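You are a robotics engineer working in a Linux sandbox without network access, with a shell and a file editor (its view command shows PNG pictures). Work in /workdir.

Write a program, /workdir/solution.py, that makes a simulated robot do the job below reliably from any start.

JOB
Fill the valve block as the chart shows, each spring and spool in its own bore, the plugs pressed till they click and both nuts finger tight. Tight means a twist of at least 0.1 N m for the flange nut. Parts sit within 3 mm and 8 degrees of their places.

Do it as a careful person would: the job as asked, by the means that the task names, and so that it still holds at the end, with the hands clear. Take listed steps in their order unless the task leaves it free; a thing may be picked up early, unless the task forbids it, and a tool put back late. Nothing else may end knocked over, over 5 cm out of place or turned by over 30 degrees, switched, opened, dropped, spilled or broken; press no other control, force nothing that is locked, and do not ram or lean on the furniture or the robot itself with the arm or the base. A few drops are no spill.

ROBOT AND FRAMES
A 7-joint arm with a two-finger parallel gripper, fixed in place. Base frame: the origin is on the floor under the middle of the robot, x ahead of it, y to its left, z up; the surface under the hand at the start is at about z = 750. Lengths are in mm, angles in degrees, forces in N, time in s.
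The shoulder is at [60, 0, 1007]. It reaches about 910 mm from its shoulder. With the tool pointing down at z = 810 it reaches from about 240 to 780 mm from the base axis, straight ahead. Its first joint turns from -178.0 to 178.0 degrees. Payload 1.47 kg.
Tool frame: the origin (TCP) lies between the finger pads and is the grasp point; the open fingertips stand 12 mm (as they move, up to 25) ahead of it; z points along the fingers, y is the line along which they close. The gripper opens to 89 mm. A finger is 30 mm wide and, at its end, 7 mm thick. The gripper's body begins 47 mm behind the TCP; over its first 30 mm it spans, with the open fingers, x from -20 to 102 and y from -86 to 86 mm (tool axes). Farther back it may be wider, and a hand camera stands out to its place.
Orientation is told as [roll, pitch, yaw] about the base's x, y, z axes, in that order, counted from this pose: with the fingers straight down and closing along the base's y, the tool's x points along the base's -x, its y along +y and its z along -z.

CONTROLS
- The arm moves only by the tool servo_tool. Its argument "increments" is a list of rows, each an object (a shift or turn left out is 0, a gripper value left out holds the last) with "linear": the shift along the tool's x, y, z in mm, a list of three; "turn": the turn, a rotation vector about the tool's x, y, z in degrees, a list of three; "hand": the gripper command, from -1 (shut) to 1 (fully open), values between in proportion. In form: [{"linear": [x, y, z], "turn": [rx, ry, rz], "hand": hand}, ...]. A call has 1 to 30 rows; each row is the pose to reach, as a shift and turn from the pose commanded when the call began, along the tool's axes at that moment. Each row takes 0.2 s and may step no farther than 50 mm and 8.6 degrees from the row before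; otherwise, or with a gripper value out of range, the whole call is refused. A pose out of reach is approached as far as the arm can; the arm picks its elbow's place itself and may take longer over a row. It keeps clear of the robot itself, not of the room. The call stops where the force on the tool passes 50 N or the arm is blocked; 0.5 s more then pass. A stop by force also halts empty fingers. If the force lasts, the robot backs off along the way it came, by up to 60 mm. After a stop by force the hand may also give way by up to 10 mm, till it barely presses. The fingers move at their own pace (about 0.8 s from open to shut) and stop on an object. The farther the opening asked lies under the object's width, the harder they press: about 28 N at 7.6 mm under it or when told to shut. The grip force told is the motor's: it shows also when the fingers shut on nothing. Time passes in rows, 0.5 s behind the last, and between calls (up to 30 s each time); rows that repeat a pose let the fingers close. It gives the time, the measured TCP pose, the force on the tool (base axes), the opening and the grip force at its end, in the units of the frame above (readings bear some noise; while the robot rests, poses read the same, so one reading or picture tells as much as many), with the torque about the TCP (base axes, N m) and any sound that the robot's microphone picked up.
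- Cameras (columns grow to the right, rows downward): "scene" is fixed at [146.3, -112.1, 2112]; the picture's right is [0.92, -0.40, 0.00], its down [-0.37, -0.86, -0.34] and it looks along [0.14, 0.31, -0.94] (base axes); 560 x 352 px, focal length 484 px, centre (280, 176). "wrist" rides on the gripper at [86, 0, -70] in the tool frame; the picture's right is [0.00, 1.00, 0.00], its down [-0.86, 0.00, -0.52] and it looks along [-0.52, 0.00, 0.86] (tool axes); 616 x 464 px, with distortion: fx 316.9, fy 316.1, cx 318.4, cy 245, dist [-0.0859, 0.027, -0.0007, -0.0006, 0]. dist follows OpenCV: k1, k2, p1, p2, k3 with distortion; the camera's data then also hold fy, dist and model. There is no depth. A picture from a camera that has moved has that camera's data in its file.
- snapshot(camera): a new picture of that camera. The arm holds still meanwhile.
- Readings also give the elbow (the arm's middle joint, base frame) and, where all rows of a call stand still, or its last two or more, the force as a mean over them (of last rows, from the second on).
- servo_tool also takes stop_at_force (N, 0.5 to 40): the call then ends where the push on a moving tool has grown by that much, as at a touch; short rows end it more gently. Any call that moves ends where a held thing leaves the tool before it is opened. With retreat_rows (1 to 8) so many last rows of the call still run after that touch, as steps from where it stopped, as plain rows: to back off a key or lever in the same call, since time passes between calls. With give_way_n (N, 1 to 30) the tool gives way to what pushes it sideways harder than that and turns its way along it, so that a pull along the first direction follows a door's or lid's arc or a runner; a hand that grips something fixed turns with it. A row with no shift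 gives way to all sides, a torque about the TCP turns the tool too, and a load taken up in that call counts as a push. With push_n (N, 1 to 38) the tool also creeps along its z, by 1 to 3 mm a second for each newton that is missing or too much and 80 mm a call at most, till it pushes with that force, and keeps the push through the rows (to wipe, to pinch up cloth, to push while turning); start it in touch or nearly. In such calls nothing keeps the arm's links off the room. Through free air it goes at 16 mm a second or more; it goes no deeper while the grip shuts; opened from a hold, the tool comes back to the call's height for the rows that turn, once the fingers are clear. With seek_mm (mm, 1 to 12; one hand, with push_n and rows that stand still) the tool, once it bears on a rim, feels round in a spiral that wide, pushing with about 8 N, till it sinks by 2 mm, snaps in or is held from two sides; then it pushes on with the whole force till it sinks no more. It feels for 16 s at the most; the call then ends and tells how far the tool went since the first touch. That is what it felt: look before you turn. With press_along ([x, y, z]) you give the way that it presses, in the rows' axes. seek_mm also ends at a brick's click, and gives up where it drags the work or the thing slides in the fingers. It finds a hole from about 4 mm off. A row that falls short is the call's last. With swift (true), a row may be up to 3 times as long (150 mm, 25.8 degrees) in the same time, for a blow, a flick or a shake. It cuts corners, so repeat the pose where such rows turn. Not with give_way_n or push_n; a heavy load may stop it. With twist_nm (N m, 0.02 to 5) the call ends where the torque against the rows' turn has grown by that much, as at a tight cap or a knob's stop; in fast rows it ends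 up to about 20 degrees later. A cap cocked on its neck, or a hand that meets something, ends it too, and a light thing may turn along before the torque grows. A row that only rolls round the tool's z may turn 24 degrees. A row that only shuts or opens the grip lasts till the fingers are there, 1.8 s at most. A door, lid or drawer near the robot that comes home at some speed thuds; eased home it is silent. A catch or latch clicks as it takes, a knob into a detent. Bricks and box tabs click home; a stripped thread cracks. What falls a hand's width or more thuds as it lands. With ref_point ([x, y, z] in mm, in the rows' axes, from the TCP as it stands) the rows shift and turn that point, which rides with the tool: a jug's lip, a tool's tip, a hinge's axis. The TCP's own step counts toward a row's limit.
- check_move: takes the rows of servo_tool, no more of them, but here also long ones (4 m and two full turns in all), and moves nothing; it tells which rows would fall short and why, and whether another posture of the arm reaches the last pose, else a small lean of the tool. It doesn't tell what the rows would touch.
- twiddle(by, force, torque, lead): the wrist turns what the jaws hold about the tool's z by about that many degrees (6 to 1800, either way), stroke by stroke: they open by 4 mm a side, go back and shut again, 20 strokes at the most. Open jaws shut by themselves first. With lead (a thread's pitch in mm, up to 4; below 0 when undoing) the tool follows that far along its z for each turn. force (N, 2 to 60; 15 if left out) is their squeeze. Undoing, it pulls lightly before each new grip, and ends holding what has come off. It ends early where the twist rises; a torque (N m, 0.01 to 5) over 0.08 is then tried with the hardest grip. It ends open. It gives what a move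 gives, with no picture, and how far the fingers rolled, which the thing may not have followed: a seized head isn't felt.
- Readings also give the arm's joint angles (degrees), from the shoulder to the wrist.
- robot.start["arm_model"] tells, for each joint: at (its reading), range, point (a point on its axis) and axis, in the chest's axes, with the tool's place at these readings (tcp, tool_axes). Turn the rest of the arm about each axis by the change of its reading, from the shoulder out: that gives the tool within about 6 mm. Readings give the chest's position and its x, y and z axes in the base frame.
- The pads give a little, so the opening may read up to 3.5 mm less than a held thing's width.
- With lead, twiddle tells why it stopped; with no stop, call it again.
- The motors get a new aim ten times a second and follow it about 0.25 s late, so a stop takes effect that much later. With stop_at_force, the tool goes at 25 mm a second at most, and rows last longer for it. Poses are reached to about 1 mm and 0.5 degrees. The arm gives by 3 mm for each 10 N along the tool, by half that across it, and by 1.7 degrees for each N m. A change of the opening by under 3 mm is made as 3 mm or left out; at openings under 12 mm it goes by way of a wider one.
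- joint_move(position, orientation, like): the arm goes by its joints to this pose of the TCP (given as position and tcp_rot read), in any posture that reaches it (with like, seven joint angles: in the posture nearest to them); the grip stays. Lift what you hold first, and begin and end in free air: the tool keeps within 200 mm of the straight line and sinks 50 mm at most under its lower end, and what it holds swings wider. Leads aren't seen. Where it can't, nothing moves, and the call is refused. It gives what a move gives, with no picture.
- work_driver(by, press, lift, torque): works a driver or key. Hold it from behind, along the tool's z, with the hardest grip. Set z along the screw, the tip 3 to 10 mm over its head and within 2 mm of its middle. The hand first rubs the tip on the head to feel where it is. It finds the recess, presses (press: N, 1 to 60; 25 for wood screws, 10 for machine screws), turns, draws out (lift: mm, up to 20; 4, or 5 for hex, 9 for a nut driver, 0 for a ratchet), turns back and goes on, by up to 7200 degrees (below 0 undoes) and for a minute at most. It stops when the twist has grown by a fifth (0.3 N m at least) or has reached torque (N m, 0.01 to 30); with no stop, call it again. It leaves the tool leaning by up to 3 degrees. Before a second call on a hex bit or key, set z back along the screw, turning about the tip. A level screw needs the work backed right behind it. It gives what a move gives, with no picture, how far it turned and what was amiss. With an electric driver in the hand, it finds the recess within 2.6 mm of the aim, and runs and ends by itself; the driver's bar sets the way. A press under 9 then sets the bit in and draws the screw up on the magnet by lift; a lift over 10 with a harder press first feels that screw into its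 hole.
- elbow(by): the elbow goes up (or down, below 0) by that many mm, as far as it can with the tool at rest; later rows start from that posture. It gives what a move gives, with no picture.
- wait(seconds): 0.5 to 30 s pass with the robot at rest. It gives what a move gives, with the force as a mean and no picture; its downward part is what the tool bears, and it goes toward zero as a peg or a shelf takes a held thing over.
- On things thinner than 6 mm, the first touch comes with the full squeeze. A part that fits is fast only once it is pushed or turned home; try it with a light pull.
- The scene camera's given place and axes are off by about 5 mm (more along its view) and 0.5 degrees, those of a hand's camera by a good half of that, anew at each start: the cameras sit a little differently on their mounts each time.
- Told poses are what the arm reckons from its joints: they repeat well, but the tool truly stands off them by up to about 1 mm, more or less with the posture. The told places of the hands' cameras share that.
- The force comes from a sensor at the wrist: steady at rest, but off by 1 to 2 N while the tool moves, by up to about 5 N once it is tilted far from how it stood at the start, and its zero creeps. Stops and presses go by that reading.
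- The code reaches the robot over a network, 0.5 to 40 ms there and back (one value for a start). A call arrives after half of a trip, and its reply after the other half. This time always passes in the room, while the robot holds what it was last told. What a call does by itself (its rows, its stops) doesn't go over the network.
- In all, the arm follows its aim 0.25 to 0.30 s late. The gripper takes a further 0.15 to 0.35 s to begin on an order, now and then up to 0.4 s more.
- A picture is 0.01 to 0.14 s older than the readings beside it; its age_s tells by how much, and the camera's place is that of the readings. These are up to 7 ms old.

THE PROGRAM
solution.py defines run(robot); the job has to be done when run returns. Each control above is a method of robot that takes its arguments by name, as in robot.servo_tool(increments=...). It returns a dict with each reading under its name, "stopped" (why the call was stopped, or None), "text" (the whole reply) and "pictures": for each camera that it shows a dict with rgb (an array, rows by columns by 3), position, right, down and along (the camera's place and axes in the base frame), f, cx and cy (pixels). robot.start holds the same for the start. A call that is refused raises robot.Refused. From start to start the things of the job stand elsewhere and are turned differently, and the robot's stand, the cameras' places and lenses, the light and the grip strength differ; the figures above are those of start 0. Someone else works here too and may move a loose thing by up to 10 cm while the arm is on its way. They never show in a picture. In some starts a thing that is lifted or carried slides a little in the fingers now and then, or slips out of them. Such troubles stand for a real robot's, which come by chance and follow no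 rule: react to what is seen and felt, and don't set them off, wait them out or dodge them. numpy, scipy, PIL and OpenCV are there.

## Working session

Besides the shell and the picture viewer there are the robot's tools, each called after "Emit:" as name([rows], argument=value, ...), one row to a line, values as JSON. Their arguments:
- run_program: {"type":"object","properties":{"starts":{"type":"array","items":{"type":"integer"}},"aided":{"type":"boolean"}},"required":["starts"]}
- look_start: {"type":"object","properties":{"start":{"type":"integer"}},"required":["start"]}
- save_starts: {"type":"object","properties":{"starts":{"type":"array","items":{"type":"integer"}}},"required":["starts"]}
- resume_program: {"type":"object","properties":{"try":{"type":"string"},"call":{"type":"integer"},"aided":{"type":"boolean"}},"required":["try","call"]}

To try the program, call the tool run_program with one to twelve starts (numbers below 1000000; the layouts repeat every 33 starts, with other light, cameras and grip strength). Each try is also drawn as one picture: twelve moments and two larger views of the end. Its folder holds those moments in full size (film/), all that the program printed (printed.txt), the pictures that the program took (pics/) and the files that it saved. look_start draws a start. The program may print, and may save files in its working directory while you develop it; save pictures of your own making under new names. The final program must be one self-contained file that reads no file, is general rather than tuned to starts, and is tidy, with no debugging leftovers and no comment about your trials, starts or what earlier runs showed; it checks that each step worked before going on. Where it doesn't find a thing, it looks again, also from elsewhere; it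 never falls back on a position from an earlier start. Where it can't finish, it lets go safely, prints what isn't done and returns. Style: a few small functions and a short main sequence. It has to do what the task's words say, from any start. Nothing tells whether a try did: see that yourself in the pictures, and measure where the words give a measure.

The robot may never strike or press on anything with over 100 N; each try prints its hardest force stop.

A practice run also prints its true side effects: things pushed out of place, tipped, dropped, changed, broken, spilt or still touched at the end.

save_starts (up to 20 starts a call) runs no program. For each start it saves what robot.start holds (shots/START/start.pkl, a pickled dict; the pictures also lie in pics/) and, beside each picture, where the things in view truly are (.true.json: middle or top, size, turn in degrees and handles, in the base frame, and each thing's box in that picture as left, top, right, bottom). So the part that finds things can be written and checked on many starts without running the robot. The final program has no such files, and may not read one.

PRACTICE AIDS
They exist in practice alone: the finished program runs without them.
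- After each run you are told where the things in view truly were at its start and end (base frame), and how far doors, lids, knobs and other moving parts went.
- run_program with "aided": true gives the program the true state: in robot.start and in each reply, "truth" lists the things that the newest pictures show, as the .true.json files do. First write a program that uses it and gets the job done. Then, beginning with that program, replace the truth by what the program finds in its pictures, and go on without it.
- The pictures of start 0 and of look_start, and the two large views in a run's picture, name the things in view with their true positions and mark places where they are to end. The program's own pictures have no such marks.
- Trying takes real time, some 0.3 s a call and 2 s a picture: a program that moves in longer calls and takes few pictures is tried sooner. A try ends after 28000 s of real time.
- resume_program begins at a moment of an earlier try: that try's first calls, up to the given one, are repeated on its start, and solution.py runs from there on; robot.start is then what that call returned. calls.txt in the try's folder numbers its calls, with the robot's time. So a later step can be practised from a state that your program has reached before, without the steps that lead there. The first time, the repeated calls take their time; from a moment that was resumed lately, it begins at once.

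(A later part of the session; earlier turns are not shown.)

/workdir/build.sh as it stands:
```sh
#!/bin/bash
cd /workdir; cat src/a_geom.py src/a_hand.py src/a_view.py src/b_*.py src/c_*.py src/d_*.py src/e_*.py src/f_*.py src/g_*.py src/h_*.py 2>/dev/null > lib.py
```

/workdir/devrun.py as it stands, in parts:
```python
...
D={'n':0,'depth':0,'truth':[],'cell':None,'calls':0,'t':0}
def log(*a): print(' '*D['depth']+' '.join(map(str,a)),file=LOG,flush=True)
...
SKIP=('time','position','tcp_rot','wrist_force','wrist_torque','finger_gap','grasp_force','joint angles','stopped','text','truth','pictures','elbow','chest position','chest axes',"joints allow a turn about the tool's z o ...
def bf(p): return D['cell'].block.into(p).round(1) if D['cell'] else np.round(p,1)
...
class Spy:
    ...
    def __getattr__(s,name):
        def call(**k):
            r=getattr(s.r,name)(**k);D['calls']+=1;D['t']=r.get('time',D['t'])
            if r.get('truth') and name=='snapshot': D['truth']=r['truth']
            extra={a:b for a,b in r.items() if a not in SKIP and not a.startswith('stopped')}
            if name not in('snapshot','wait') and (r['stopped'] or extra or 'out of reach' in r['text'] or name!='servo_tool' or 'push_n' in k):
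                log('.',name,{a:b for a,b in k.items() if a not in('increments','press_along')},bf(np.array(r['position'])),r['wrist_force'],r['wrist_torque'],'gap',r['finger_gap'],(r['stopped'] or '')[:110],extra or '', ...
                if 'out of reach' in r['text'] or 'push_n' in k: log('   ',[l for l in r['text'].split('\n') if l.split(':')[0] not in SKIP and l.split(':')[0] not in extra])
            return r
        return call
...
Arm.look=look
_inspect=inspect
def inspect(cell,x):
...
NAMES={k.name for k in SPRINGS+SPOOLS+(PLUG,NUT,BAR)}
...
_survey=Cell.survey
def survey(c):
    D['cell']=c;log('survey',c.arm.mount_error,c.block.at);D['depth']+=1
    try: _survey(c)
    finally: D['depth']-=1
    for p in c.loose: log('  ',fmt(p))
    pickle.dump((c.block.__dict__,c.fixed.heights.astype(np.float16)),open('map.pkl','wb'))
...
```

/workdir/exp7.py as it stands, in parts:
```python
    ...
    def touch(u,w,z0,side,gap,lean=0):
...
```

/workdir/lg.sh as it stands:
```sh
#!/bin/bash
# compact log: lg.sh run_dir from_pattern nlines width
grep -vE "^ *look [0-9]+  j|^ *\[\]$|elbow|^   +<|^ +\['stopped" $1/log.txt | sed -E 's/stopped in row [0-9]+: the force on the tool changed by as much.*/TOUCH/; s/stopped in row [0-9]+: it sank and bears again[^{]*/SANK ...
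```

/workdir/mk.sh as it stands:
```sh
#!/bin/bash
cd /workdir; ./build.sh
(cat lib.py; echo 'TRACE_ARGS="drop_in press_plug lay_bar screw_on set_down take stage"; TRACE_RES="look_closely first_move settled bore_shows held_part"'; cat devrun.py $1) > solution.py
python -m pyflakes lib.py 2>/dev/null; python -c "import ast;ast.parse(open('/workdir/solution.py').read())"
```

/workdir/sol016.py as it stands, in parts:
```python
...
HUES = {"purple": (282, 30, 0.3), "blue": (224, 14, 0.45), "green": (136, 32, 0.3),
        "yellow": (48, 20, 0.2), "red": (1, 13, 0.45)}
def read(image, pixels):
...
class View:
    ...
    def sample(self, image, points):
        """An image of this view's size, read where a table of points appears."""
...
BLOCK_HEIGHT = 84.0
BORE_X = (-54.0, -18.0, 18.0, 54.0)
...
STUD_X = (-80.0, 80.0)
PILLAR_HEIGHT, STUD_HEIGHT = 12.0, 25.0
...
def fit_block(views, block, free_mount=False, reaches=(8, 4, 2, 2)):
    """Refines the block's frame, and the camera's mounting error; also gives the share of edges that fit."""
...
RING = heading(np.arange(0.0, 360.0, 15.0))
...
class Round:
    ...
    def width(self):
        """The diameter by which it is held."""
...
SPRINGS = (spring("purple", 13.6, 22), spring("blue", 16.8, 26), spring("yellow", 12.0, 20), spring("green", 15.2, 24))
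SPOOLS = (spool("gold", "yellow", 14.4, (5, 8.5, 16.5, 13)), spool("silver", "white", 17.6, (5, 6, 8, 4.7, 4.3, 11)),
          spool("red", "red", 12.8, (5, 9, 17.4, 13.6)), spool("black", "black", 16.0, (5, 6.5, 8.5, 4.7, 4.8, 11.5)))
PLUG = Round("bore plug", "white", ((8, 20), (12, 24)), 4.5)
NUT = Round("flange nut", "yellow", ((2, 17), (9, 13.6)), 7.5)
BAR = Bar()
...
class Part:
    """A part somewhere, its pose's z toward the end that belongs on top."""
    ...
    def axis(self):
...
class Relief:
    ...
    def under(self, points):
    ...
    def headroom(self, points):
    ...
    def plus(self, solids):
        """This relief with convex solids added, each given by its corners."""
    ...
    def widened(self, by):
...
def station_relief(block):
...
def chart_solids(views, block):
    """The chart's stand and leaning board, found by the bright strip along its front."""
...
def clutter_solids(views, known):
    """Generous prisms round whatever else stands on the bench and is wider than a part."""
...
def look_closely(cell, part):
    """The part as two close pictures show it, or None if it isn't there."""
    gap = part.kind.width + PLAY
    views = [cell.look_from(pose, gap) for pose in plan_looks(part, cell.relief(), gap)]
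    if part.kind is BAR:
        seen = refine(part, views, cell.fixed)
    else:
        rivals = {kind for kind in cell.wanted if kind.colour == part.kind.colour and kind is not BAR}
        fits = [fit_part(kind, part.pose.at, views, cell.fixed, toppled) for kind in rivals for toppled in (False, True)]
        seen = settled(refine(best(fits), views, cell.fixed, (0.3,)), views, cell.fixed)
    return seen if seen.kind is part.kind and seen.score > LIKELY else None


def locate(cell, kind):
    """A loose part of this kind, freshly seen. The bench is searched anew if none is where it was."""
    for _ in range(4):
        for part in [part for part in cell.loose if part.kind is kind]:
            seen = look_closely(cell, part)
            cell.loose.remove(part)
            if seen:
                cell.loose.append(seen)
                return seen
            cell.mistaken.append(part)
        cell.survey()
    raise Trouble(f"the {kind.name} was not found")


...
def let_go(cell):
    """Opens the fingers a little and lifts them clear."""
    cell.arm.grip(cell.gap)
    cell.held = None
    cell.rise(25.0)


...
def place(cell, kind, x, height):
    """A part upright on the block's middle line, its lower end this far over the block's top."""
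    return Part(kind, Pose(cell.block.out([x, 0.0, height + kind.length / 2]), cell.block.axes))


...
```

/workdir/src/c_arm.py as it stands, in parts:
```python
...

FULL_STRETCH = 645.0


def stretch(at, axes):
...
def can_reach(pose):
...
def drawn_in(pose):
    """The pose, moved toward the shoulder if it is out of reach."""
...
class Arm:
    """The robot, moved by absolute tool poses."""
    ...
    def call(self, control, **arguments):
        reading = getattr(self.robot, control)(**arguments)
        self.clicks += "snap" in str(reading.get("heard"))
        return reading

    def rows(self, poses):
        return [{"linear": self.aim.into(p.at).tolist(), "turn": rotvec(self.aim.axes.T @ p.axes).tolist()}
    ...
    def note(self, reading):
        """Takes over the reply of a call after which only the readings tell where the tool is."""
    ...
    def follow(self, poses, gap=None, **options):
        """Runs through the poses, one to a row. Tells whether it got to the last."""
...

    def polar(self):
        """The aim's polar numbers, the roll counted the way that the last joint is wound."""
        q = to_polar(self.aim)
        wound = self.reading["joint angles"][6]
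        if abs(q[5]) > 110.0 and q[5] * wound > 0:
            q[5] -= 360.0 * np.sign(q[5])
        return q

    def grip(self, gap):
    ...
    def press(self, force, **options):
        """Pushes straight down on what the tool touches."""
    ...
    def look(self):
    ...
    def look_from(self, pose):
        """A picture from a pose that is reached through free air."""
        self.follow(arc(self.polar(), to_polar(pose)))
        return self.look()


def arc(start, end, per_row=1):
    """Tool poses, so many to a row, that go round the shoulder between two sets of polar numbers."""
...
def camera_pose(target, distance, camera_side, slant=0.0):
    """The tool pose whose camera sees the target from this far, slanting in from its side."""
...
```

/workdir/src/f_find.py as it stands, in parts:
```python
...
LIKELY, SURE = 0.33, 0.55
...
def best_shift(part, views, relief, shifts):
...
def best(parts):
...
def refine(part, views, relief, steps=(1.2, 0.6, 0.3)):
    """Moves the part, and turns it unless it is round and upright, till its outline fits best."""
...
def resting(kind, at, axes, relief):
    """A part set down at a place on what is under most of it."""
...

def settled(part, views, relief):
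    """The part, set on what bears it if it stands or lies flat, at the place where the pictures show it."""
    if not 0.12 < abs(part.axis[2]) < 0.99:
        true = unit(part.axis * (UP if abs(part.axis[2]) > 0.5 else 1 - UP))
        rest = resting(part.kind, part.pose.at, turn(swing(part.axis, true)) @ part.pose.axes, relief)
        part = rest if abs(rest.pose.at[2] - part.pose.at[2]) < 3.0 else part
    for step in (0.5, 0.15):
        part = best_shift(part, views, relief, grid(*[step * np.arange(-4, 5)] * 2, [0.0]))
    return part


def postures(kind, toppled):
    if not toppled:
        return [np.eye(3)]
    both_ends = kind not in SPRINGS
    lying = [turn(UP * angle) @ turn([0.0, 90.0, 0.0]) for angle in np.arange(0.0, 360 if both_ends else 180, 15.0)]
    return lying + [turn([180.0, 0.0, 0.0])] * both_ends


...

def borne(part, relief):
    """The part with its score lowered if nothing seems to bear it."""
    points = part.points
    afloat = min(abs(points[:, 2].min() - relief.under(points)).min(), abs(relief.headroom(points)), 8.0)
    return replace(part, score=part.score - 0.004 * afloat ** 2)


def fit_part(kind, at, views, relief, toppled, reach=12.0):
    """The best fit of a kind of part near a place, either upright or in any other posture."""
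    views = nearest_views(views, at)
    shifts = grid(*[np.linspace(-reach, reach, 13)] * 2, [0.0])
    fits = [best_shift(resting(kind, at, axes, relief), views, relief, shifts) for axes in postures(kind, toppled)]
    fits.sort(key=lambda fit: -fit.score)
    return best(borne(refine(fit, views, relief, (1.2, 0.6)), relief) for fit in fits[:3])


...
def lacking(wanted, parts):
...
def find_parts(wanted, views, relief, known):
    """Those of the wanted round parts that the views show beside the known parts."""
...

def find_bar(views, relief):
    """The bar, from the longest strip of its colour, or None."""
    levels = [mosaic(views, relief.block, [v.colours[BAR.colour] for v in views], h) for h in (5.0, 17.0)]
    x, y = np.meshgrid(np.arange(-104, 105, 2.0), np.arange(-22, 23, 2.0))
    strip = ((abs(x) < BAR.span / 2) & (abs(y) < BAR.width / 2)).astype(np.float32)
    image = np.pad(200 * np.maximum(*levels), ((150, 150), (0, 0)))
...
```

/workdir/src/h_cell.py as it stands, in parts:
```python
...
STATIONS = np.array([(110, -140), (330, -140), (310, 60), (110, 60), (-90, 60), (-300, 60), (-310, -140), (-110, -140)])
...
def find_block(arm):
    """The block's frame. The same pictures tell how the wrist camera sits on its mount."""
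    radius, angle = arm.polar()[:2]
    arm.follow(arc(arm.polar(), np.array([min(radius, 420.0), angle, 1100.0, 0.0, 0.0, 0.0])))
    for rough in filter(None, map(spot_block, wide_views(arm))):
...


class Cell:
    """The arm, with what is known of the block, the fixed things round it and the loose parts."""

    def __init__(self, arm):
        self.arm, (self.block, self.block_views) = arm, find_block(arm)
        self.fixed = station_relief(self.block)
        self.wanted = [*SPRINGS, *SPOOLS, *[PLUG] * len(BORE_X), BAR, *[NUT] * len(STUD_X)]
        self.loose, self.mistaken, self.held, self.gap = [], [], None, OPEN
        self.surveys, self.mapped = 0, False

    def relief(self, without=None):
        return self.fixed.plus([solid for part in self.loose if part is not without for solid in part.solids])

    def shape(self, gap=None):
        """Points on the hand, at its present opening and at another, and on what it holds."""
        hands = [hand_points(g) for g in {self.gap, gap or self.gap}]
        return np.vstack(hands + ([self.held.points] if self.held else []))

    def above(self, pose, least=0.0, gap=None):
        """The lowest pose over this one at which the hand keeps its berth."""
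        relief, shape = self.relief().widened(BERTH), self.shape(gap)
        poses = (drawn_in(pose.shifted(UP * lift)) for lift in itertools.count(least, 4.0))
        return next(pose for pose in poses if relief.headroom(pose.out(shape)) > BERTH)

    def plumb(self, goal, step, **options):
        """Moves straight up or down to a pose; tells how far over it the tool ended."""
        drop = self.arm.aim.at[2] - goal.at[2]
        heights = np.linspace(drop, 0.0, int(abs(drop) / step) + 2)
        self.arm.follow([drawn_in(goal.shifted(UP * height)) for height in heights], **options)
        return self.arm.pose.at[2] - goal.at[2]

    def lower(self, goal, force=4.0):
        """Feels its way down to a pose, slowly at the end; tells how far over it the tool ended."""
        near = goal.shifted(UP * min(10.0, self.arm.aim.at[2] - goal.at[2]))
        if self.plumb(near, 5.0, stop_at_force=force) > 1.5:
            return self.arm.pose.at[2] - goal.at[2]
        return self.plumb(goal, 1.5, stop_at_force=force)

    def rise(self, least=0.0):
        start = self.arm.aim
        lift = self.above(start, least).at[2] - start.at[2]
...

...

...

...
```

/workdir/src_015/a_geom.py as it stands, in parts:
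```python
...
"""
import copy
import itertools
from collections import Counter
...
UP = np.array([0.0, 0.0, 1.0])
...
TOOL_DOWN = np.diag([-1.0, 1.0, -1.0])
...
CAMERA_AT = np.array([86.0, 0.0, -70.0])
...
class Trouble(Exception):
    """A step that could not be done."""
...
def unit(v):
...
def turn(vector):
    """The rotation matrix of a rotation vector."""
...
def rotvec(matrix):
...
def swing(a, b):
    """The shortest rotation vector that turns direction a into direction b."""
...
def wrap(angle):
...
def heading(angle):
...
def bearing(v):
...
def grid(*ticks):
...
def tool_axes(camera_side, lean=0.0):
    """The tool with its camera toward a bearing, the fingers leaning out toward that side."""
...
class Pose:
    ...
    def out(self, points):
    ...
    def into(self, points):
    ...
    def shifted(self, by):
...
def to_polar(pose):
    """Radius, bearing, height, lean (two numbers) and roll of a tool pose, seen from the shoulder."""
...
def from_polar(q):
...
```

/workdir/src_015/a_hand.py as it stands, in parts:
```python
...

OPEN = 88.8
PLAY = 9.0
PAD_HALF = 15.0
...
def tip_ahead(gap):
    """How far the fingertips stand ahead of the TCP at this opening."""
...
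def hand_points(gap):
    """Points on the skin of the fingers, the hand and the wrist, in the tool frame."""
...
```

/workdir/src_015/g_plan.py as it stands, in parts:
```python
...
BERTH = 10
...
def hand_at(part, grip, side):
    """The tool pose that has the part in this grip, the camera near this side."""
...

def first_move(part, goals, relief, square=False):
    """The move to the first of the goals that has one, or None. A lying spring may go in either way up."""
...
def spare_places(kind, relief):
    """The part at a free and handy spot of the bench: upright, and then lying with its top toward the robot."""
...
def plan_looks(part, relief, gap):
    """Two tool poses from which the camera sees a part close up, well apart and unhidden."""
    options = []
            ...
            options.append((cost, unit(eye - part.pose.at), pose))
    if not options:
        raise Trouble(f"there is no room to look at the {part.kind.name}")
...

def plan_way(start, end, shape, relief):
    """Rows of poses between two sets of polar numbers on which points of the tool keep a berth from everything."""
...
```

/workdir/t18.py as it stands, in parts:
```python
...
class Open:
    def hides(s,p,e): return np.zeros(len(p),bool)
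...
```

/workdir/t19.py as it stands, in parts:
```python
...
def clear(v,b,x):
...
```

```bash
cd /workdir && cat > sub.py <<'E'
def sub(f,a,b):
    f='/workdir/src/'+f if '/' not in f else f
    s=open(f).read(); assert s.count(a)==1,(f,s.count(a),a); open(f,'w').write(s.replace(a,b))
def between(f,a,b,new):
    f='/workdir/src/'+f if '/' not in f else f
    s=open(f).read(); i=s.index(a); j=s.index(b,i) if b else len(s); open(f,'w').write(s[:i]+new+s[j:])
E
python - <<'E'
from sub import *
sub('a_hand.py','OPEN = 88.8\n','OPEN, SHUT = 88.8, 0.5\n')
sub('c_arm.py','FULL_STRETCH = 645.0\n','FULL_STRETCH = 645.0\nHOME_RADIUS, HOME_HEIGHT = 360.0, 1100.0\n')
sub('c_arm.py','''    def polar(self):
''','''    def can_follow(self, poses):
        some = poses[::-(len(poses) // 30 + 1)][::-1]
        return "every row is in reach" in self.call("check_move", increments=self.rows(some))["text"]

    @property
    def contorted(self):
        return abs(self.reading["joint angles"][2]) > 75.0 or abs(self.reading["joint angles"][4]) > 120.0

    def raise_elbow(self):
        """Keeps the elbow from creeping sideways, as it does over many turns of the hand."""
        swivel = np.prod(np.sin(np.radians(self.reading["joint angles"][1:3])))
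        if abs(swivel) > 0.2 and not self.contorted:
            self.note(self.call("elbow", by=300))

    def unwind(self, roll):
        """Goes by the joints to the plain posture at home, from high up near it."""
        angle = self.polar()[1]
        home = from_polar([HOME_RADIUS, angle, HOME_HEIGHT, 0.0, 0.0, roll])
        spin = Rotation.from_matrix(home.axes @ TOOL_DOWN).as_euler("xyz", degrees=True)
        if np.linalg.norm(self.aim.at - home.at) < 120.0:
            self.note(self.call("joint_move", position=home.at.tolist(), orientation=spin.tolist(),
                                like=[angle, -20.0, 0.0, 110.0, 0.0, 90.0, -roll]))

    def polar(self):
''')
sub('c_arm.py','''        self.follow(arc(self.polar(), to_polar(pose)))
''','''        self.raise_elbow()
        self.follow(arc(self.polar(), to_polar(pose)))
''')
between('f_find.py','def settled','def postures','''def nudged(part, views, relief):
    """The part at the same height, where the pictures show it."""
    for step in (0.6, 0.15):
        part = best_shift(part, views, relief, grid(*[step * np.arange(-4, 5)] * 2, [0.0]))
    return part


def settled(part, views, relief):
    """The part standing or lying flat on what bears it, unless the pictures clearly show otherwise."""
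    level = unit(part.axis * (UP if abs(part.axis[2]) > 0.7 else 1 - UP))
    flat = resting(part.kind, part.pose.at, turn(swing(part.axis, level)) @ part.pose.axes, relief)
    flat, part = nudged(flat, views, relief), nudged(part, views, relief)
    return flat if flat.score > part.score - 0.12 else part


''')
between('f_find.py','def borne','def fit_part','''def borne(part, relief):
    """The part with its score lowered if it seems afloat, or sunk in something."""
    points = part.points
    afloat = min(abs(points[:, 2].min() - relief.under(points)).min(), abs(relief.headroom(points)), 8.0)
    sunk = np.mean(relief.under(points) > points[:, 2] + 4.0)
    return replace(part, score=part.score - 0.004 * afloat ** 2 - sunk)


''')
sub('f_find.py','''def find_bar(''','''def find_on_block(kind, views, relief):
    """The best fit of a kind of part anywhere on the block's top."""
    spots = relief.block.out(grid(np.arange(-84.0, 85.0, 21.0), (-10.0, 10.0), [0.0]))
    return best(fit_part(kind, at, views, relief, toppled) for at in spots for toppled in (False, True))


def find_bar(''')
between('g_plan.py','    if not options:','def plan_way','''    pairs = itertools.combinations_with_replacement(options, 2)
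    pair = min(pairs, default=(), key=lambda two: two[0][0] + two[1][0]
               + 0.05 * max(45.0 - np.linalg.norm(swing(two[0][1], two[1][1])), 0.0))
    return [pose for _, _, pose in pair]


''')
sub('g_plan.py','well apart and unhidden."""','well apart and unhidden; none if there is no room."""')
sub('g_plan.py','''def first_move(part, goals, relief, square=False):''','''def first_move(part, goals, relief, square=False):''')
sub('h_cell.py','np.array([min(radius, 420.0), angle, 1100.0, 0.0, 0.0, 0.0])','np.array([min(radius, HOME_RADIUS), angle, HOME_HEIGHT, 0.0, 0.0, 0.0])')
between('h_cell.py','class Cell',None,'''class Cell:
    """The arm, with what is known of the block, the fixed things round it and the loose parts."""

    def __init__(self, arm):
        self.arm, (self.block, self.block_views) = arm, find_block(arm)
        self.fixed = station_relief(self.block)
        self.wanted = [*SPRINGS, *SPOOLS, *[PLUG] * len(BORE_X), BAR, *[NUT] * len(STUD_X)]
        self.loose, self.held, self.move, self.gap = [], None, None, OPEN
        self.surveys, self.mapped = 0, False

    @property
    def back(self):
        """The bearing from the block toward the back of the bench."""
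        return bearing(self.block.axes[:, 1])

    def relief(self, without=None):
        return self.fixed.plus([solid for part in self.loose if part is not without for solid in part.solids])

    def shape(self, gap=None):
        """Points on the hand, at its present opening and at another, and on what it holds."""
        hands = [hand_points(g) for g in {self.gap, gap or self.gap}]
        return np.vstack(hands + ([self.held.points] if self.held else []))

    def above(self, pose, least=0.0, shape=None):
        """The lowest pose over this one at which the hand keeps its berth."""
        relief, shape = self.relief().widened(BERTH), self.shape() if shape is None else shape
        poses = (drawn_in(pose.shifted(UP * lift)) for lift in itertools.count(least, 4.0))
        return next(pose for pose in poses if relief.headroom(pose.out(shape)) > BERTH)

    def plumb(self, goal, step, **options):
        """Moves straight up or down to a pose; tells how far over it the tool ended."""
        drop = self.arm.aim.at[2] - goal.at[2]
        heights = np.linspace(drop, 0.0, int(abs(drop) / step) + 2)
        self.arm.follow([drawn_in(goal.shifted(UP * height)) for height in heights], **options)
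        return self.arm.pose.at[2] - goal.at[2]

    def lower(self, goal, force=3.0):
        """Feels its way down to a pose, slowly at the end; tells how far over it the tool ended."""
        near = goal.shifted(UP * min(10.0, self.arm.aim.at[2] - goal.at[2]))
        if self.plumb(near, 5.0, stop_at_force=force) > 1.5:
            return self.arm.pose.at[2] - goal.at[2]
        return self.plumb(goal, 1.5, stop_at_force=force)

    def rise(self, least=0.0, gap=None):
        """Lifts the hand, gently at first, till it keeps its berth at this and another opening."""
        start = self.arm.aim
        lift = self.above(start, least, self.shape(gap)).at[2] - start.at[2]
        heights = [h for h in (2.0, 5.0, 10.0) if h < lift] + list(np.arange(lift, 10.0, -15.0)[::-1])
        if lift > 0:
            self.arm.follow([drawn_in(start.shifted(UP * height)) for height in heights + [lift]])
        self.check_hold()

    def check_hold(self):
        if self.held and self.arm.gap < 4.0:
            name, self.held = self.held.kind.name, None
            raise Trouble(f"the {name} slipped out of the fingers")

    def way_to(self, goal):
        return plan_way(self.arm.polar(), goal, self.shape(), self.relief())

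    def go_home(self):
        self.rise()
        _, angle, _, _, _, roll = self.arm.polar()
        self.arm.follow(self.way_to(np.array([HOME_RADIUS, angle, HOME_HEIGHT, 0.0, 0.0, np.clip(roll, -160, 160)])))
        self.check_hold()

    def travel(self, goal, gap=None):
        """Sets the opening and goes to a pose by a free way, by way of home if the arm is badly wound."""
        arm = self.arm
        if gap and gap != self.gap:
            self.rise(gap=gap)
            arm.grip(gap)
            self.gap = gap
        for _ in range(3):
            self.rise()
            arm.raise_elbow()
            way = self.way_to(to_polar(goal))
            if (self.held or not arm.contorted) and arm.can_follow(way) and arm.follow(way):
                return self.check_hold()
            self.go_home()
            arm.unwind(to_polar(goal)[5])
        raise Trouble("the hand did not get where it was going")

    def hover(self, pose, least=0.0, gap=None):
        """Goes to a free pose straight over this one."""
        self.travel(self.above(pose, least, hand_points(gap) if gap else None), gap)

    def look_from(self, pose, gap=None):
        self.travel(pose, gap)
        return self.arm.look()

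    def look_over(self, pose, least=0.0, gap=None):
        self.hover(pose, least, gap)
        return self.arm.look()

    def feel(self, x, height):
        """Sets the shut fingertips down on the block's middle line; tells how far over a height they ended."""
        pose = Pose(self.block.out([x, 0.0, height + tip_ahead(SHUT)]), tool_axes(self.back))
        self.hover(pose, 40.0 - height, SHUT)
        return self.lower(pose.shifted(-4.0 * UP)) - 4.0

    def calibrate(self):
        """Refines the block's frame and the camera's mounting close up, and the arm's height by a touch."""
        poses = [Pose(self.block.out([x, 0.0, 60.0]), tool_axes(self.back + side))
                 for side, x in ((-90.0, -40.0), (0.0, -36.0), (0.0, 36.0), (90.0, 40.0))]
        views = [self.look_over(pose) for pose in poses if can_reach(pose)]
        self.block, error, _ = fit_block(self.block_views + views, self.block, True, (4, 2, 2))
        self.arm.mount_error = self.arm.mount_error + error
        error = self.feel(0.0, 0.0)
        if abs(error) > 3.0:
            raise Trouble("the block's top is not where the pictures show it")
        self.arm.height_error = error
        self.arm.note(self.arm.reading)

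    def survey(self, mistaken=()):
        """Looks over the whole bench, from other spots each time, and takes stock of the loose parts."""
        shift = 40.0 * heading(135.0 * self.surveys)[:2] * (self.surveys > 0)
        spots = self.block.out(np.c_[STATIONS + shift, np.full(len(STATIONS), -BLOCK_HEIGHT)])
        self.surveys += 1
        views = [self.look_over(camera_pose(spot, 330.0, self.back), gap=OPEN) for spot in spots]
        if not self.mapped:
            self.fixed = self.fixed.plus(chart_solids(views, self.block))
            self.fixed, self.mapped = self.fixed.plus(clutter_solids(views, self.fixed)), True
        bars = list(filter(None, [find_bar(views, self.fixed)])) if BAR in self.wanted else []
        kinds = [kind for kind in self.wanted if kind is not BAR]
        self.loose = bars + find_parts(kinds, views, self.fixed, bars + list(mistaken))
        strays = [find_on_block(kind, views, self.fixed) for kind in set(lacking(kinds, self.loose))]
        self.loose += [part for part in strays if part.score > SURE - 0.1]
''')
E
cat > src/h_handle.py <<'E'


# ---------------------------------------------------------------- taking and setting down

def close_views(cell, part):
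    gap = part.kind.width + PLAY
    return [cell.look_from(pose, gap) for pose in plan_looks(part, cell.relief(), gap)]


def look_closely(cell, part):
    """The part as two close pictures show it, or None if it isn't there."""
    views = close_views(cell, part)
    if not views:
        return None
    if part.kind is BAR:
        seen = refine(part, views, cell.fixed)
    else:
        rivals = {kind for kind in cell.wanted if kind.colour == part.kind.colour and kind is not BAR}
        fits = [fit_part(kind, part.pose.at, views, cell.fixed, toppled) for kind in rivals for toppled in (False, True)]
        seen = settled(refine(best(fits), views, cell.fixed, (0.3,)), views, cell.fixed)
    return seen if seen.kind is part.kind and seen.score > LIKELY else None


def locate(cell, kind):
    """A loose part of this kind, freshly seen. The bench is searched anew if none is where it was."""
    mistaken = []
    for searches in range(4):
        if searches:
            cell.survey(mistaken)
        for part in [part for part in cell.loose if part.kind is kind]:
            seen = look_closely(cell, part)
            if seen:
                cell.loose[cell.loose.index(part)] = seen
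                return seen
            cell.loose.remove(part)
            mistaken.append(part)
    raise Trouble(f"the {kind.name} was not found")


def take(cell, part, move):
    """Picks a loose part up as planned, after a last look from just above it."""
    arm, kind, seen = cell.arm, part.kind, move.part
    view = cell.look_over(hand_at(seen, move.grip, move.pick_side), 45.0, kind.width + PLAY)
    if cell.fixed.hides(seen.points, view.camera.at).mean() < 0.3:
        seen = nudged(seen, [view], cell.fixed)
        if seen.score < 0.6 * LIKELY:
            raise Trouble(f"the {kind.name} is no longer where it was")
    if cell.lower(hand_at(seen, move.grip, move.pick_side), 4.0) > 2.0:
        raise Trouble(f"the fingers met something on their way to the {kind.name}")
    arm.grip(0.0)
    if not -3.0 < arm.gap - kind.width < 2.2:
        raise Trouble(f"the fingers missed the {kind.name}")
    cell.loose.remove(part)
    cell.held, cell.move = Part(kind, Pose(arm.pose.into(seen.pose.at) * [1, 0, 1], move.grip.axes)), move
    cell.rise()


def let_go(cell):
    """Opens the fingers a little and lifts them clear."""
    cell.arm.grip(cell.gap)
    cell.held = None
    cell.rise(40.0)


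def set_down(cell, goal, side):
    pose = hand_at(goal, cell.held.pose, side)
    cell.hover(pose)
    cell.lower(pose.shifted(-1.0 * UP))
    cell.loose.append(goal)
    let_go(cell)


def free_hand(cell):
    """Empties the hand: what it holds goes back to where it was taken, or else straight down."""
    with contextlib.suppress(Trouble):
        if cell.held:
            set_down(cell, cell.move.part, cell.move.pick_side)
    if cell.held:
        cell.lower(cell.arm.aim.shifted(-UP * cell.relief().headroom(cell.arm.aim.out(cell.shape()))))
    let_go(cell)


def move_aside(cell, part):
    """Takes a part to a free spot of the bench, upright if that can be done."""
    relief = cell.relief(without=part)
    move = first_move(part, spare_places(part.kind, relief), relief)
    if not move:
        raise Trouble(f"there is no way to take hold of the {part.kind.name}")
    take(cell, part, move)
    set_down(cell, move.goal, move.place_side)


def bring(cell, goals):
    """Fetches a part and holds it over the first of the goals that it can be taken to; gives the tool's pose there."""
    kind = goals[0].kind
    for _ in range(4):
        part = locate(cell, kind)
        move = first_move(part, goals, cell.relief(without=part), square=kind is NUT)
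        if move:
            take(cell, part, move)
            pose = hand_at(move.goal, cell.held.pose, move.place_side)
            cell.look_over(pose)
            return pose
        move_aside(cell, part)
    raise Trouble(f"there is no way to bring the {kind.name} to its place")
E
cat > src/h_job.py <<'E'


# ---------------------------------------------------------------- fitting the parts, and checking them

BORE_DEPTH, SPOOL_DEPTH, PLUG_DEPTH = 70.0, 10.0, 8.0
PITCH, FINGER_TIGHT = 1.25, 0.2


def place(cell, kind, x, height):
    """A part upright on the block's middle line, its lower end this far over the block's top."""
    return Part(kind, Pose(cell.block.out([x, 0.0, height + kind.length / 2]), cell.block.axes))


def seat(cell, kind, x):
    """A part where it belongs in the finished block."""
    heights = {PLUG: -PLUG_DEPTH, BAR: PILLAR_HEIGHT, NUT: PILLAR_HEIGHT + BAR.length}
    return place(cell, kind, x, heights.get(kind, -BORE_DEPTH if kind in SPRINGS else -SPOOL_DEPTH - kind.length))


def drop_in(cell, kind, x):
    """Leads a spring or spool into its bore as far as the fingers can follow, and lets it go."""
    heights = (12.0 - kind.length, -24.0) if kind in SPOOLS else (9.0 - kind.length, -8.0, -4.0, 0.0, 2.0, 4.0)
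    pose = bring(cell, [place(cell, kind, x, height) for height in heights])
    room = cell.relief().widened(1).headroom(pose.out(hand_points(cell.gap)))
    if cell.lower(pose.shifted(UP * (1.5 - room))) > 2.5:
        cell.arm.press(5, seek_mm=2.5)
    let_go(cell)


def feel_bore(cell, x, height):
    """How far what is in a bore stands over a height, once it has been eased in if it was caught at the mouth."""
    for _ in range(2):
        if (over := cell.feel(x, height)) < 3.0:
            return over
        cell.arm.press(6, seek_mm=3)
    return cell.feel(x, height)


def bore_colour(cell, part):
    """The hue, purity and brightness of a seated part's top, seen from straight above, against the block's face."""
    axes = tool_axes(cell.back)
    mouth = part.pose.at * (1 - UP) + cell.block.at * UP
    view = cell.look_over(Pose(mouth + 50.0 * UP - axes[:, 0] * CAMERA_AT[0], axes))
    rings = np.linspace(-2.5, -0.5, 5)[:, None, None] + part.kind.width / 2
    top = view.sample(view.rgb.astype(np.float32), part.pose.out(rings * RING + UP * part.kind.length / 2))
    face = view.sample(view.rgb.astype(np.float32), mouth + 13.0 * RING[None])
    hue, purity, light = colorsys.rgb_to_hsv(*(top.mean((0, 1)) / np.median(face, (0, 1))))
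    return 360.0 * hue, purity, light


def check_bore(cell, kind, x):
    """Whether nothing stands out of the bore, and the part shows in it: a spring only dimly, far down."""
    if feel_bore(cell, x, 0.0) > 3.0:
        return False
    hue, purity, light = bore_colour(cell, seat(cell, kind, x))
    coloured = kind.colour not in HUES or (purity > 0.25 and abs(wrap(hue - HUES[kind.colour][0])) < 45.0)
    return coloured and (kind in SPRINGS or light > 0.07)


def set_plug(cell, kind, x):
    cell.arm.clicks = 0
    if cell.lower(bring(cell, [seat(cell, kind, x)])) > 2.5:
        cell.arm.press(10, seek_mm=3)
    let_go(cell)


def press_plug(cell, kind, x):
    """Presses the plug till it clicks, if there is one in the bore."""
    for force in (34, 38, 38):
        if not -2.5 < feel_bore(cell, x, kind.length - PLUG_DEPTH) < 3.0:
            return False
        cell.arm.press(force)
        if cell.arm.clicks:
            return True
    raise Trouble("the plug does not click home")


def lay_bar(cell, kind, x):
    """Lowers the bar over both studs, trying a little to each side while it meets their tops."""
    pose = bring(cell, [place(cell, kind, x, STUD_HEIGHT - 4.0)])
    for shift in np.vstack([0.0 * UP, 1.5 * RING[::4], 3.0 * RING[2::3]]):
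        if cell.lower(pose.shifted(shift)) < 2.0:
            cell.lower(pose.shifted(shift + UP * (PILLAR_HEIGHT - STUD_HEIGHT + 3.0)), 6.0)
            return let_go(cell)
        cell.plumb(pose.shifted(shift + 8.0 * UP), 2.0)
        cell.check_hold()
    raise Trouble("the bar does not go over the studs")


def seen_height(cell, kind, x):
    """How far over its seat two close pictures show a part; endless if they don't show it there."""
    part = seat(cell, kind, x)
    views = close_views(cell, part)
    seen = refine(best_shift(part, views, cell.fixed, np.outer(np.arange(10.0), UP)), views, cell.fixed)
    off = seen.pose.at - part.pose.at
    return off[2] if seen.score > LIKELY and np.linalg.norm(off[:2]) < 3.5 else np.inf


def check_bar(cell, kind, x):
    return seen_height(cell, kind, x) < 2.5


def twiddle(cell, by):
    """Turns the nut between the fingers; tells whether it became tight."""
    reading = cell.arm.note(cell.arm.call("twiddle", by=by, lead=PITCH * np.sign(by), torque=FINGER_TIGHT))
    return "torque asked for" in (reading["stopped"] or "")


def start_nut(cell, kind, x):
    """Sets a nut on its stud and gives it its first turns."""
    if not 1.5 < cell.lower(bring(cell, [place(cell, kind, x, STUD_HEIGHT)]).shifted(-4.0 * UP)) < 8.0:
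        raise Trouble("the nut did not meet its stud")
    twiddle(cell, 1080)
    let_go(cell)


def tighten_nut(cell, kind, x):
    """Runs the nut down till it is tight on the bar, if there is one on the stud."""
    tight, foot = False, PILLAR_HEIGHT + BAR.length
    for _ in range(4):
        height = seen_height(cell, kind, x)
        if height == np.inf or (tight and height < 2.5):
            return height < 2.5
        pose = Pose(cell.block.out([x, 0.0, foot + height + 4.0 + tip_ahead(kind.width)]), tool_axes(cell.back))
        cell.hover(pose, 15.0)
        cell.lower(pose)
        if tight:
            twiddle(cell, -360)
        for _ in range(int(height / PITCH / 2) + 2):
            if tight := twiddle(cell, 720):
                break
        let_go(cell)
    raise Trouble("the nut does not run down tight")


# ---------------------------------------------------------------- the job

def steps():
    """Each step's wording, the part's kind and its place along the block, how it is put in and how finished."""
    bores = list(enumerate(zip(BORE_X, SPRINGS, SPOOLS), 1))
    return ([(f"{kind.name} in bore {n}", kind, x, drop_in, check_bore) for n, (x, *kinds) in bores for kind in kinds]
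            + [(f"plug in bore {n}", PLUG, x, set_plug, press_plug) for n, (x, *_) in bores]
            + [("bar on the studs", BAR, 0.0, lay_bar, check_bar)]
            + [(f"nut {n}", NUT, x, start_nut, tighten_nut) for n, x in enumerate(STUD_X, 1)])


def set_out_nuts(cell):
    """Moves aside any nut that the hand could no longer get at once the bar is on."""
    finished = [solid for _, kind, x, _, _ in steps() for solid in seat(cell, kind, x).solids]
    for nut in [part for part in cell.loose if part.kind is NUT]:
        relief = cell.relief(without=nut).plus(finished)
        if not first_move(nut, spare_places(NUT, relief), relief.widened(2)):
            with mishaps(cell):
                cell.loose.insert(0, cell.loose.pop(cell.loose.index(nut)))
                move_aside(cell, locate(cell, NUT))


@contextlib.contextmanager
def mishaps(cell):
    """Tells of a trouble that is worth another try, and frees the hand after it."""
    try:
        yield
    except Trouble as trouble:
        print(f"Mishap: {trouble}.")
        free_hand(cell)


def install(cell, wording, kind, x, put_in, finish):
    """Puts a part in, over again till it is found in its seat."""
    if kind is BAR:
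        set_out_nuts(cell)
    for _ in range(5):
        with mishaps(cell):
            put_in(cell, kind, x)
        if finish(cell, kind, x):
            cell.wanted.remove(kind)
            cell.fixed = cell.fixed.plus(seat(cell, kind, x).solids)
            return
    raise Trouble(f"the {kind.name} could not be fitted")


def run(robot):
    todo, cell = steps(), None
    try:
        cell = Cell(Arm(robot))
        cell.survey()
        cell.calibrate()
        while todo:
            install(cell, *todo[0])
            todo.pop(0)
        print("The valve block is filled, its plugs have clicked and both nuts are tight.")
    except (Trouble, robot.Refused) as trouble:
        print(f"Stopped: {trouble}. Not done: " + ", ".join(step[0] for step in todo) + ".")
    if cell:
        with contextlib.suppress(Trouble, robot.Refused):
            free_hand(cell)
            cell.go_home()
E
python - <<'E'
from sub import *
sub('a_geom.py','import copy\n','import colorsys\nimport contextlib\nimport copy\n')
f='/workdir/devrun.py'
between(f,'_inspect=inspect','NAMES=','''def inblock(cell,x):
    if D['truth']:
        log('in block:',[(t['name'][:9],bf(np.array(t['centre']))[:2].tolist(),t['foot_top_z'][0],t['tilt']) for t in D['truth'] if t['name'] in NAMES and t['centre'][2]>765 and abs(bf(np.array(t['centre']))[1])<22 and abs(bf(np.array(t['centre']))[0]-x)<15])
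_bc=bore_colour
def bore_colour(cell,part):
    r=_bc(cell,part);inblock(cell,bf(part.pose.at)[0]);log('colour',part.kind.name,np.round(r,3).tolist());return r
_sh=seen_height
def seen_height(cell,kind,x):
    r=_sh(cell,kind,x);inblock(cell,x);return r
_mb=Cell.calibrate
def mb(c):
    o=c.block;_mb(c);log('measure',o.into(c.block.at),rotvec(o.axes.T@c.block.axes)[2].round(2),c.arm.height_error,c.arm.mount_error)
    if D['truth']:
        for k,x in zip(SPRINGS,BORE_X): log('empty',k.name,np.round(_bc(c,seat(c,k,x)),3).tolist())
Cell.calibrate=mb
''')
sub(f,'def survey(c):','def survey(c,*a):');sub(f,'try: _survey(c)','try: _survey(c,*a)')
sub(f,"if name not in('snapshot','wait') and","if name=='check_move':\n                if 'every row' not in r['text']: log('check_move',r['text'][:200])\n            elif name not in('snapshot','wait') and")
sub(f,"if 'reach' in r['text'] or name=='elbow' else","if 'reach' in r['text'] or name in('elbow','joint_move') else")
sub(f,"if a not in('increments','press_along')","if a not in('increments','press_along','position','orientation','like')")
sub(f,"if 'out of reach' in r['text'] or 'push_n' in k: log('   ',[l for l in r['text'].split('\\n') if l.split(':')[0] not in SKIP and l.split(':')[0] not in extra])","pass")
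sub('/workdir/mk.sh','TRACE_ARGS="drop_in press_plug lay_bar screw_on set_down take stage"; TRACE_RES="look_closely first_move settled bore_shows held_part"','TRACE_ARGS="drop_in set_plug lay_bar start_nut set_down take move_aside free_hand"; TRACE_RES="look_closely first_move nudged_ check_bore press_plug check_bar tighten_nut seen_height feel_bore find_on_block held_part"')
E
./mk.sh
```

```text
(no output)
```

```bash
cd /workdir && python - <<'E'
from sub import *
sub('c_arm.py','''        reading = getattr(self.robot, control)(**arguments)
''','''        try:
            reading = getattr(self.robot, control)(**arguments)
        except self.robot.Refused as refusal:
            raise Trouble(f"a move was refused ({refusal})") from refusal
''')
between('h_handle.py','def look_closely','def take','''def look_closely(cell, part):
    """Puts what two close pictures show in the place of a loose part; gives it, or None if it isn't there."""
    views, seen = close_views(cell, part), None
    if views and part.kind is BAR:
        seen = refine(part, views, cell.fixed)
    elif views:
        rivals = {kind for kind in cell.wanted if kind.colour == part.kind.colour and kind is not BAR}
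        fits = [fit_part(kind, part.pose.at, views, cell.fixed, toppled) for kind in rivals for toppled in (False, True)]
        seen = settled(refine(best(fits), views, cell.fixed, (0.3,)), views, cell.fixed)
    cell.loose.remove(part)
    if seen and seen.kind is part.kind and seen.score > LIKELY:
        cell.loose.insert(0, seen)
        return seen
    return None


def locate(cell, kind):
    """A loose part of this kind, freshly seen. The bench is searched anew if none is where it was."""
    mistaken = []
    for searches in range(4):
        if searches:
            cell.survey(mistaken)
        for part in [part for part in cell.loose if part.kind is kind]:
            if seen := look_closely(cell, part):
                return seen
            mistaken.append(part)
    raise Trouble(f"the {kind.name} was not found")


''')
between('h_job.py','def set_out_nuts','def install','''@contextlib.contextmanager
def mishaps(cell):
    """Tells of a trouble that is worth another try, and frees the hand after it."""
    try:
        yield
    except Trouble as trouble:
        print(f"Mishap: {trouble}.")
        free_hand(cell)


def hemmed_in(cell, nut):
    """Whether the hand could no longer get at a nut once the block is built up."""
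    relief = cell.relief(without=nut).plus([s for _, kind, x, _, _ in steps() for s in seat(cell, kind, x).solids])
    return not first_move(nut, spare_places(NUT, relief), relief.widened(2))


def set_out_nuts(cell):
    for _ in range(4):
        nut = next((part for part in cell.loose if part.kind is NUT and hemmed_in(cell, part)), None)
        if not nut:
            return
        with mishaps(cell):
            if seen := look_closely(cell, nut):
                move_aside(cell, seen)
            else:
                cell.survey()


''')
sub('h_job.py','''    if kind is BAR:
        set_out_nuts(cell)
''','')
sub('h_job.py','''        cell.calibrate()
''','''        cell.calibrate()
        set_out_nuts(cell)
''')
sub('h_job.py','except (Trouble, robot.Refused) as trouble:','except Trouble as trouble:')
sub('h_job.py','contextlib.suppress(Trouble, robot.Refused)','contextlib.suppress(Trouble)')
E
./mk.sh
```

```text
(no output)
```

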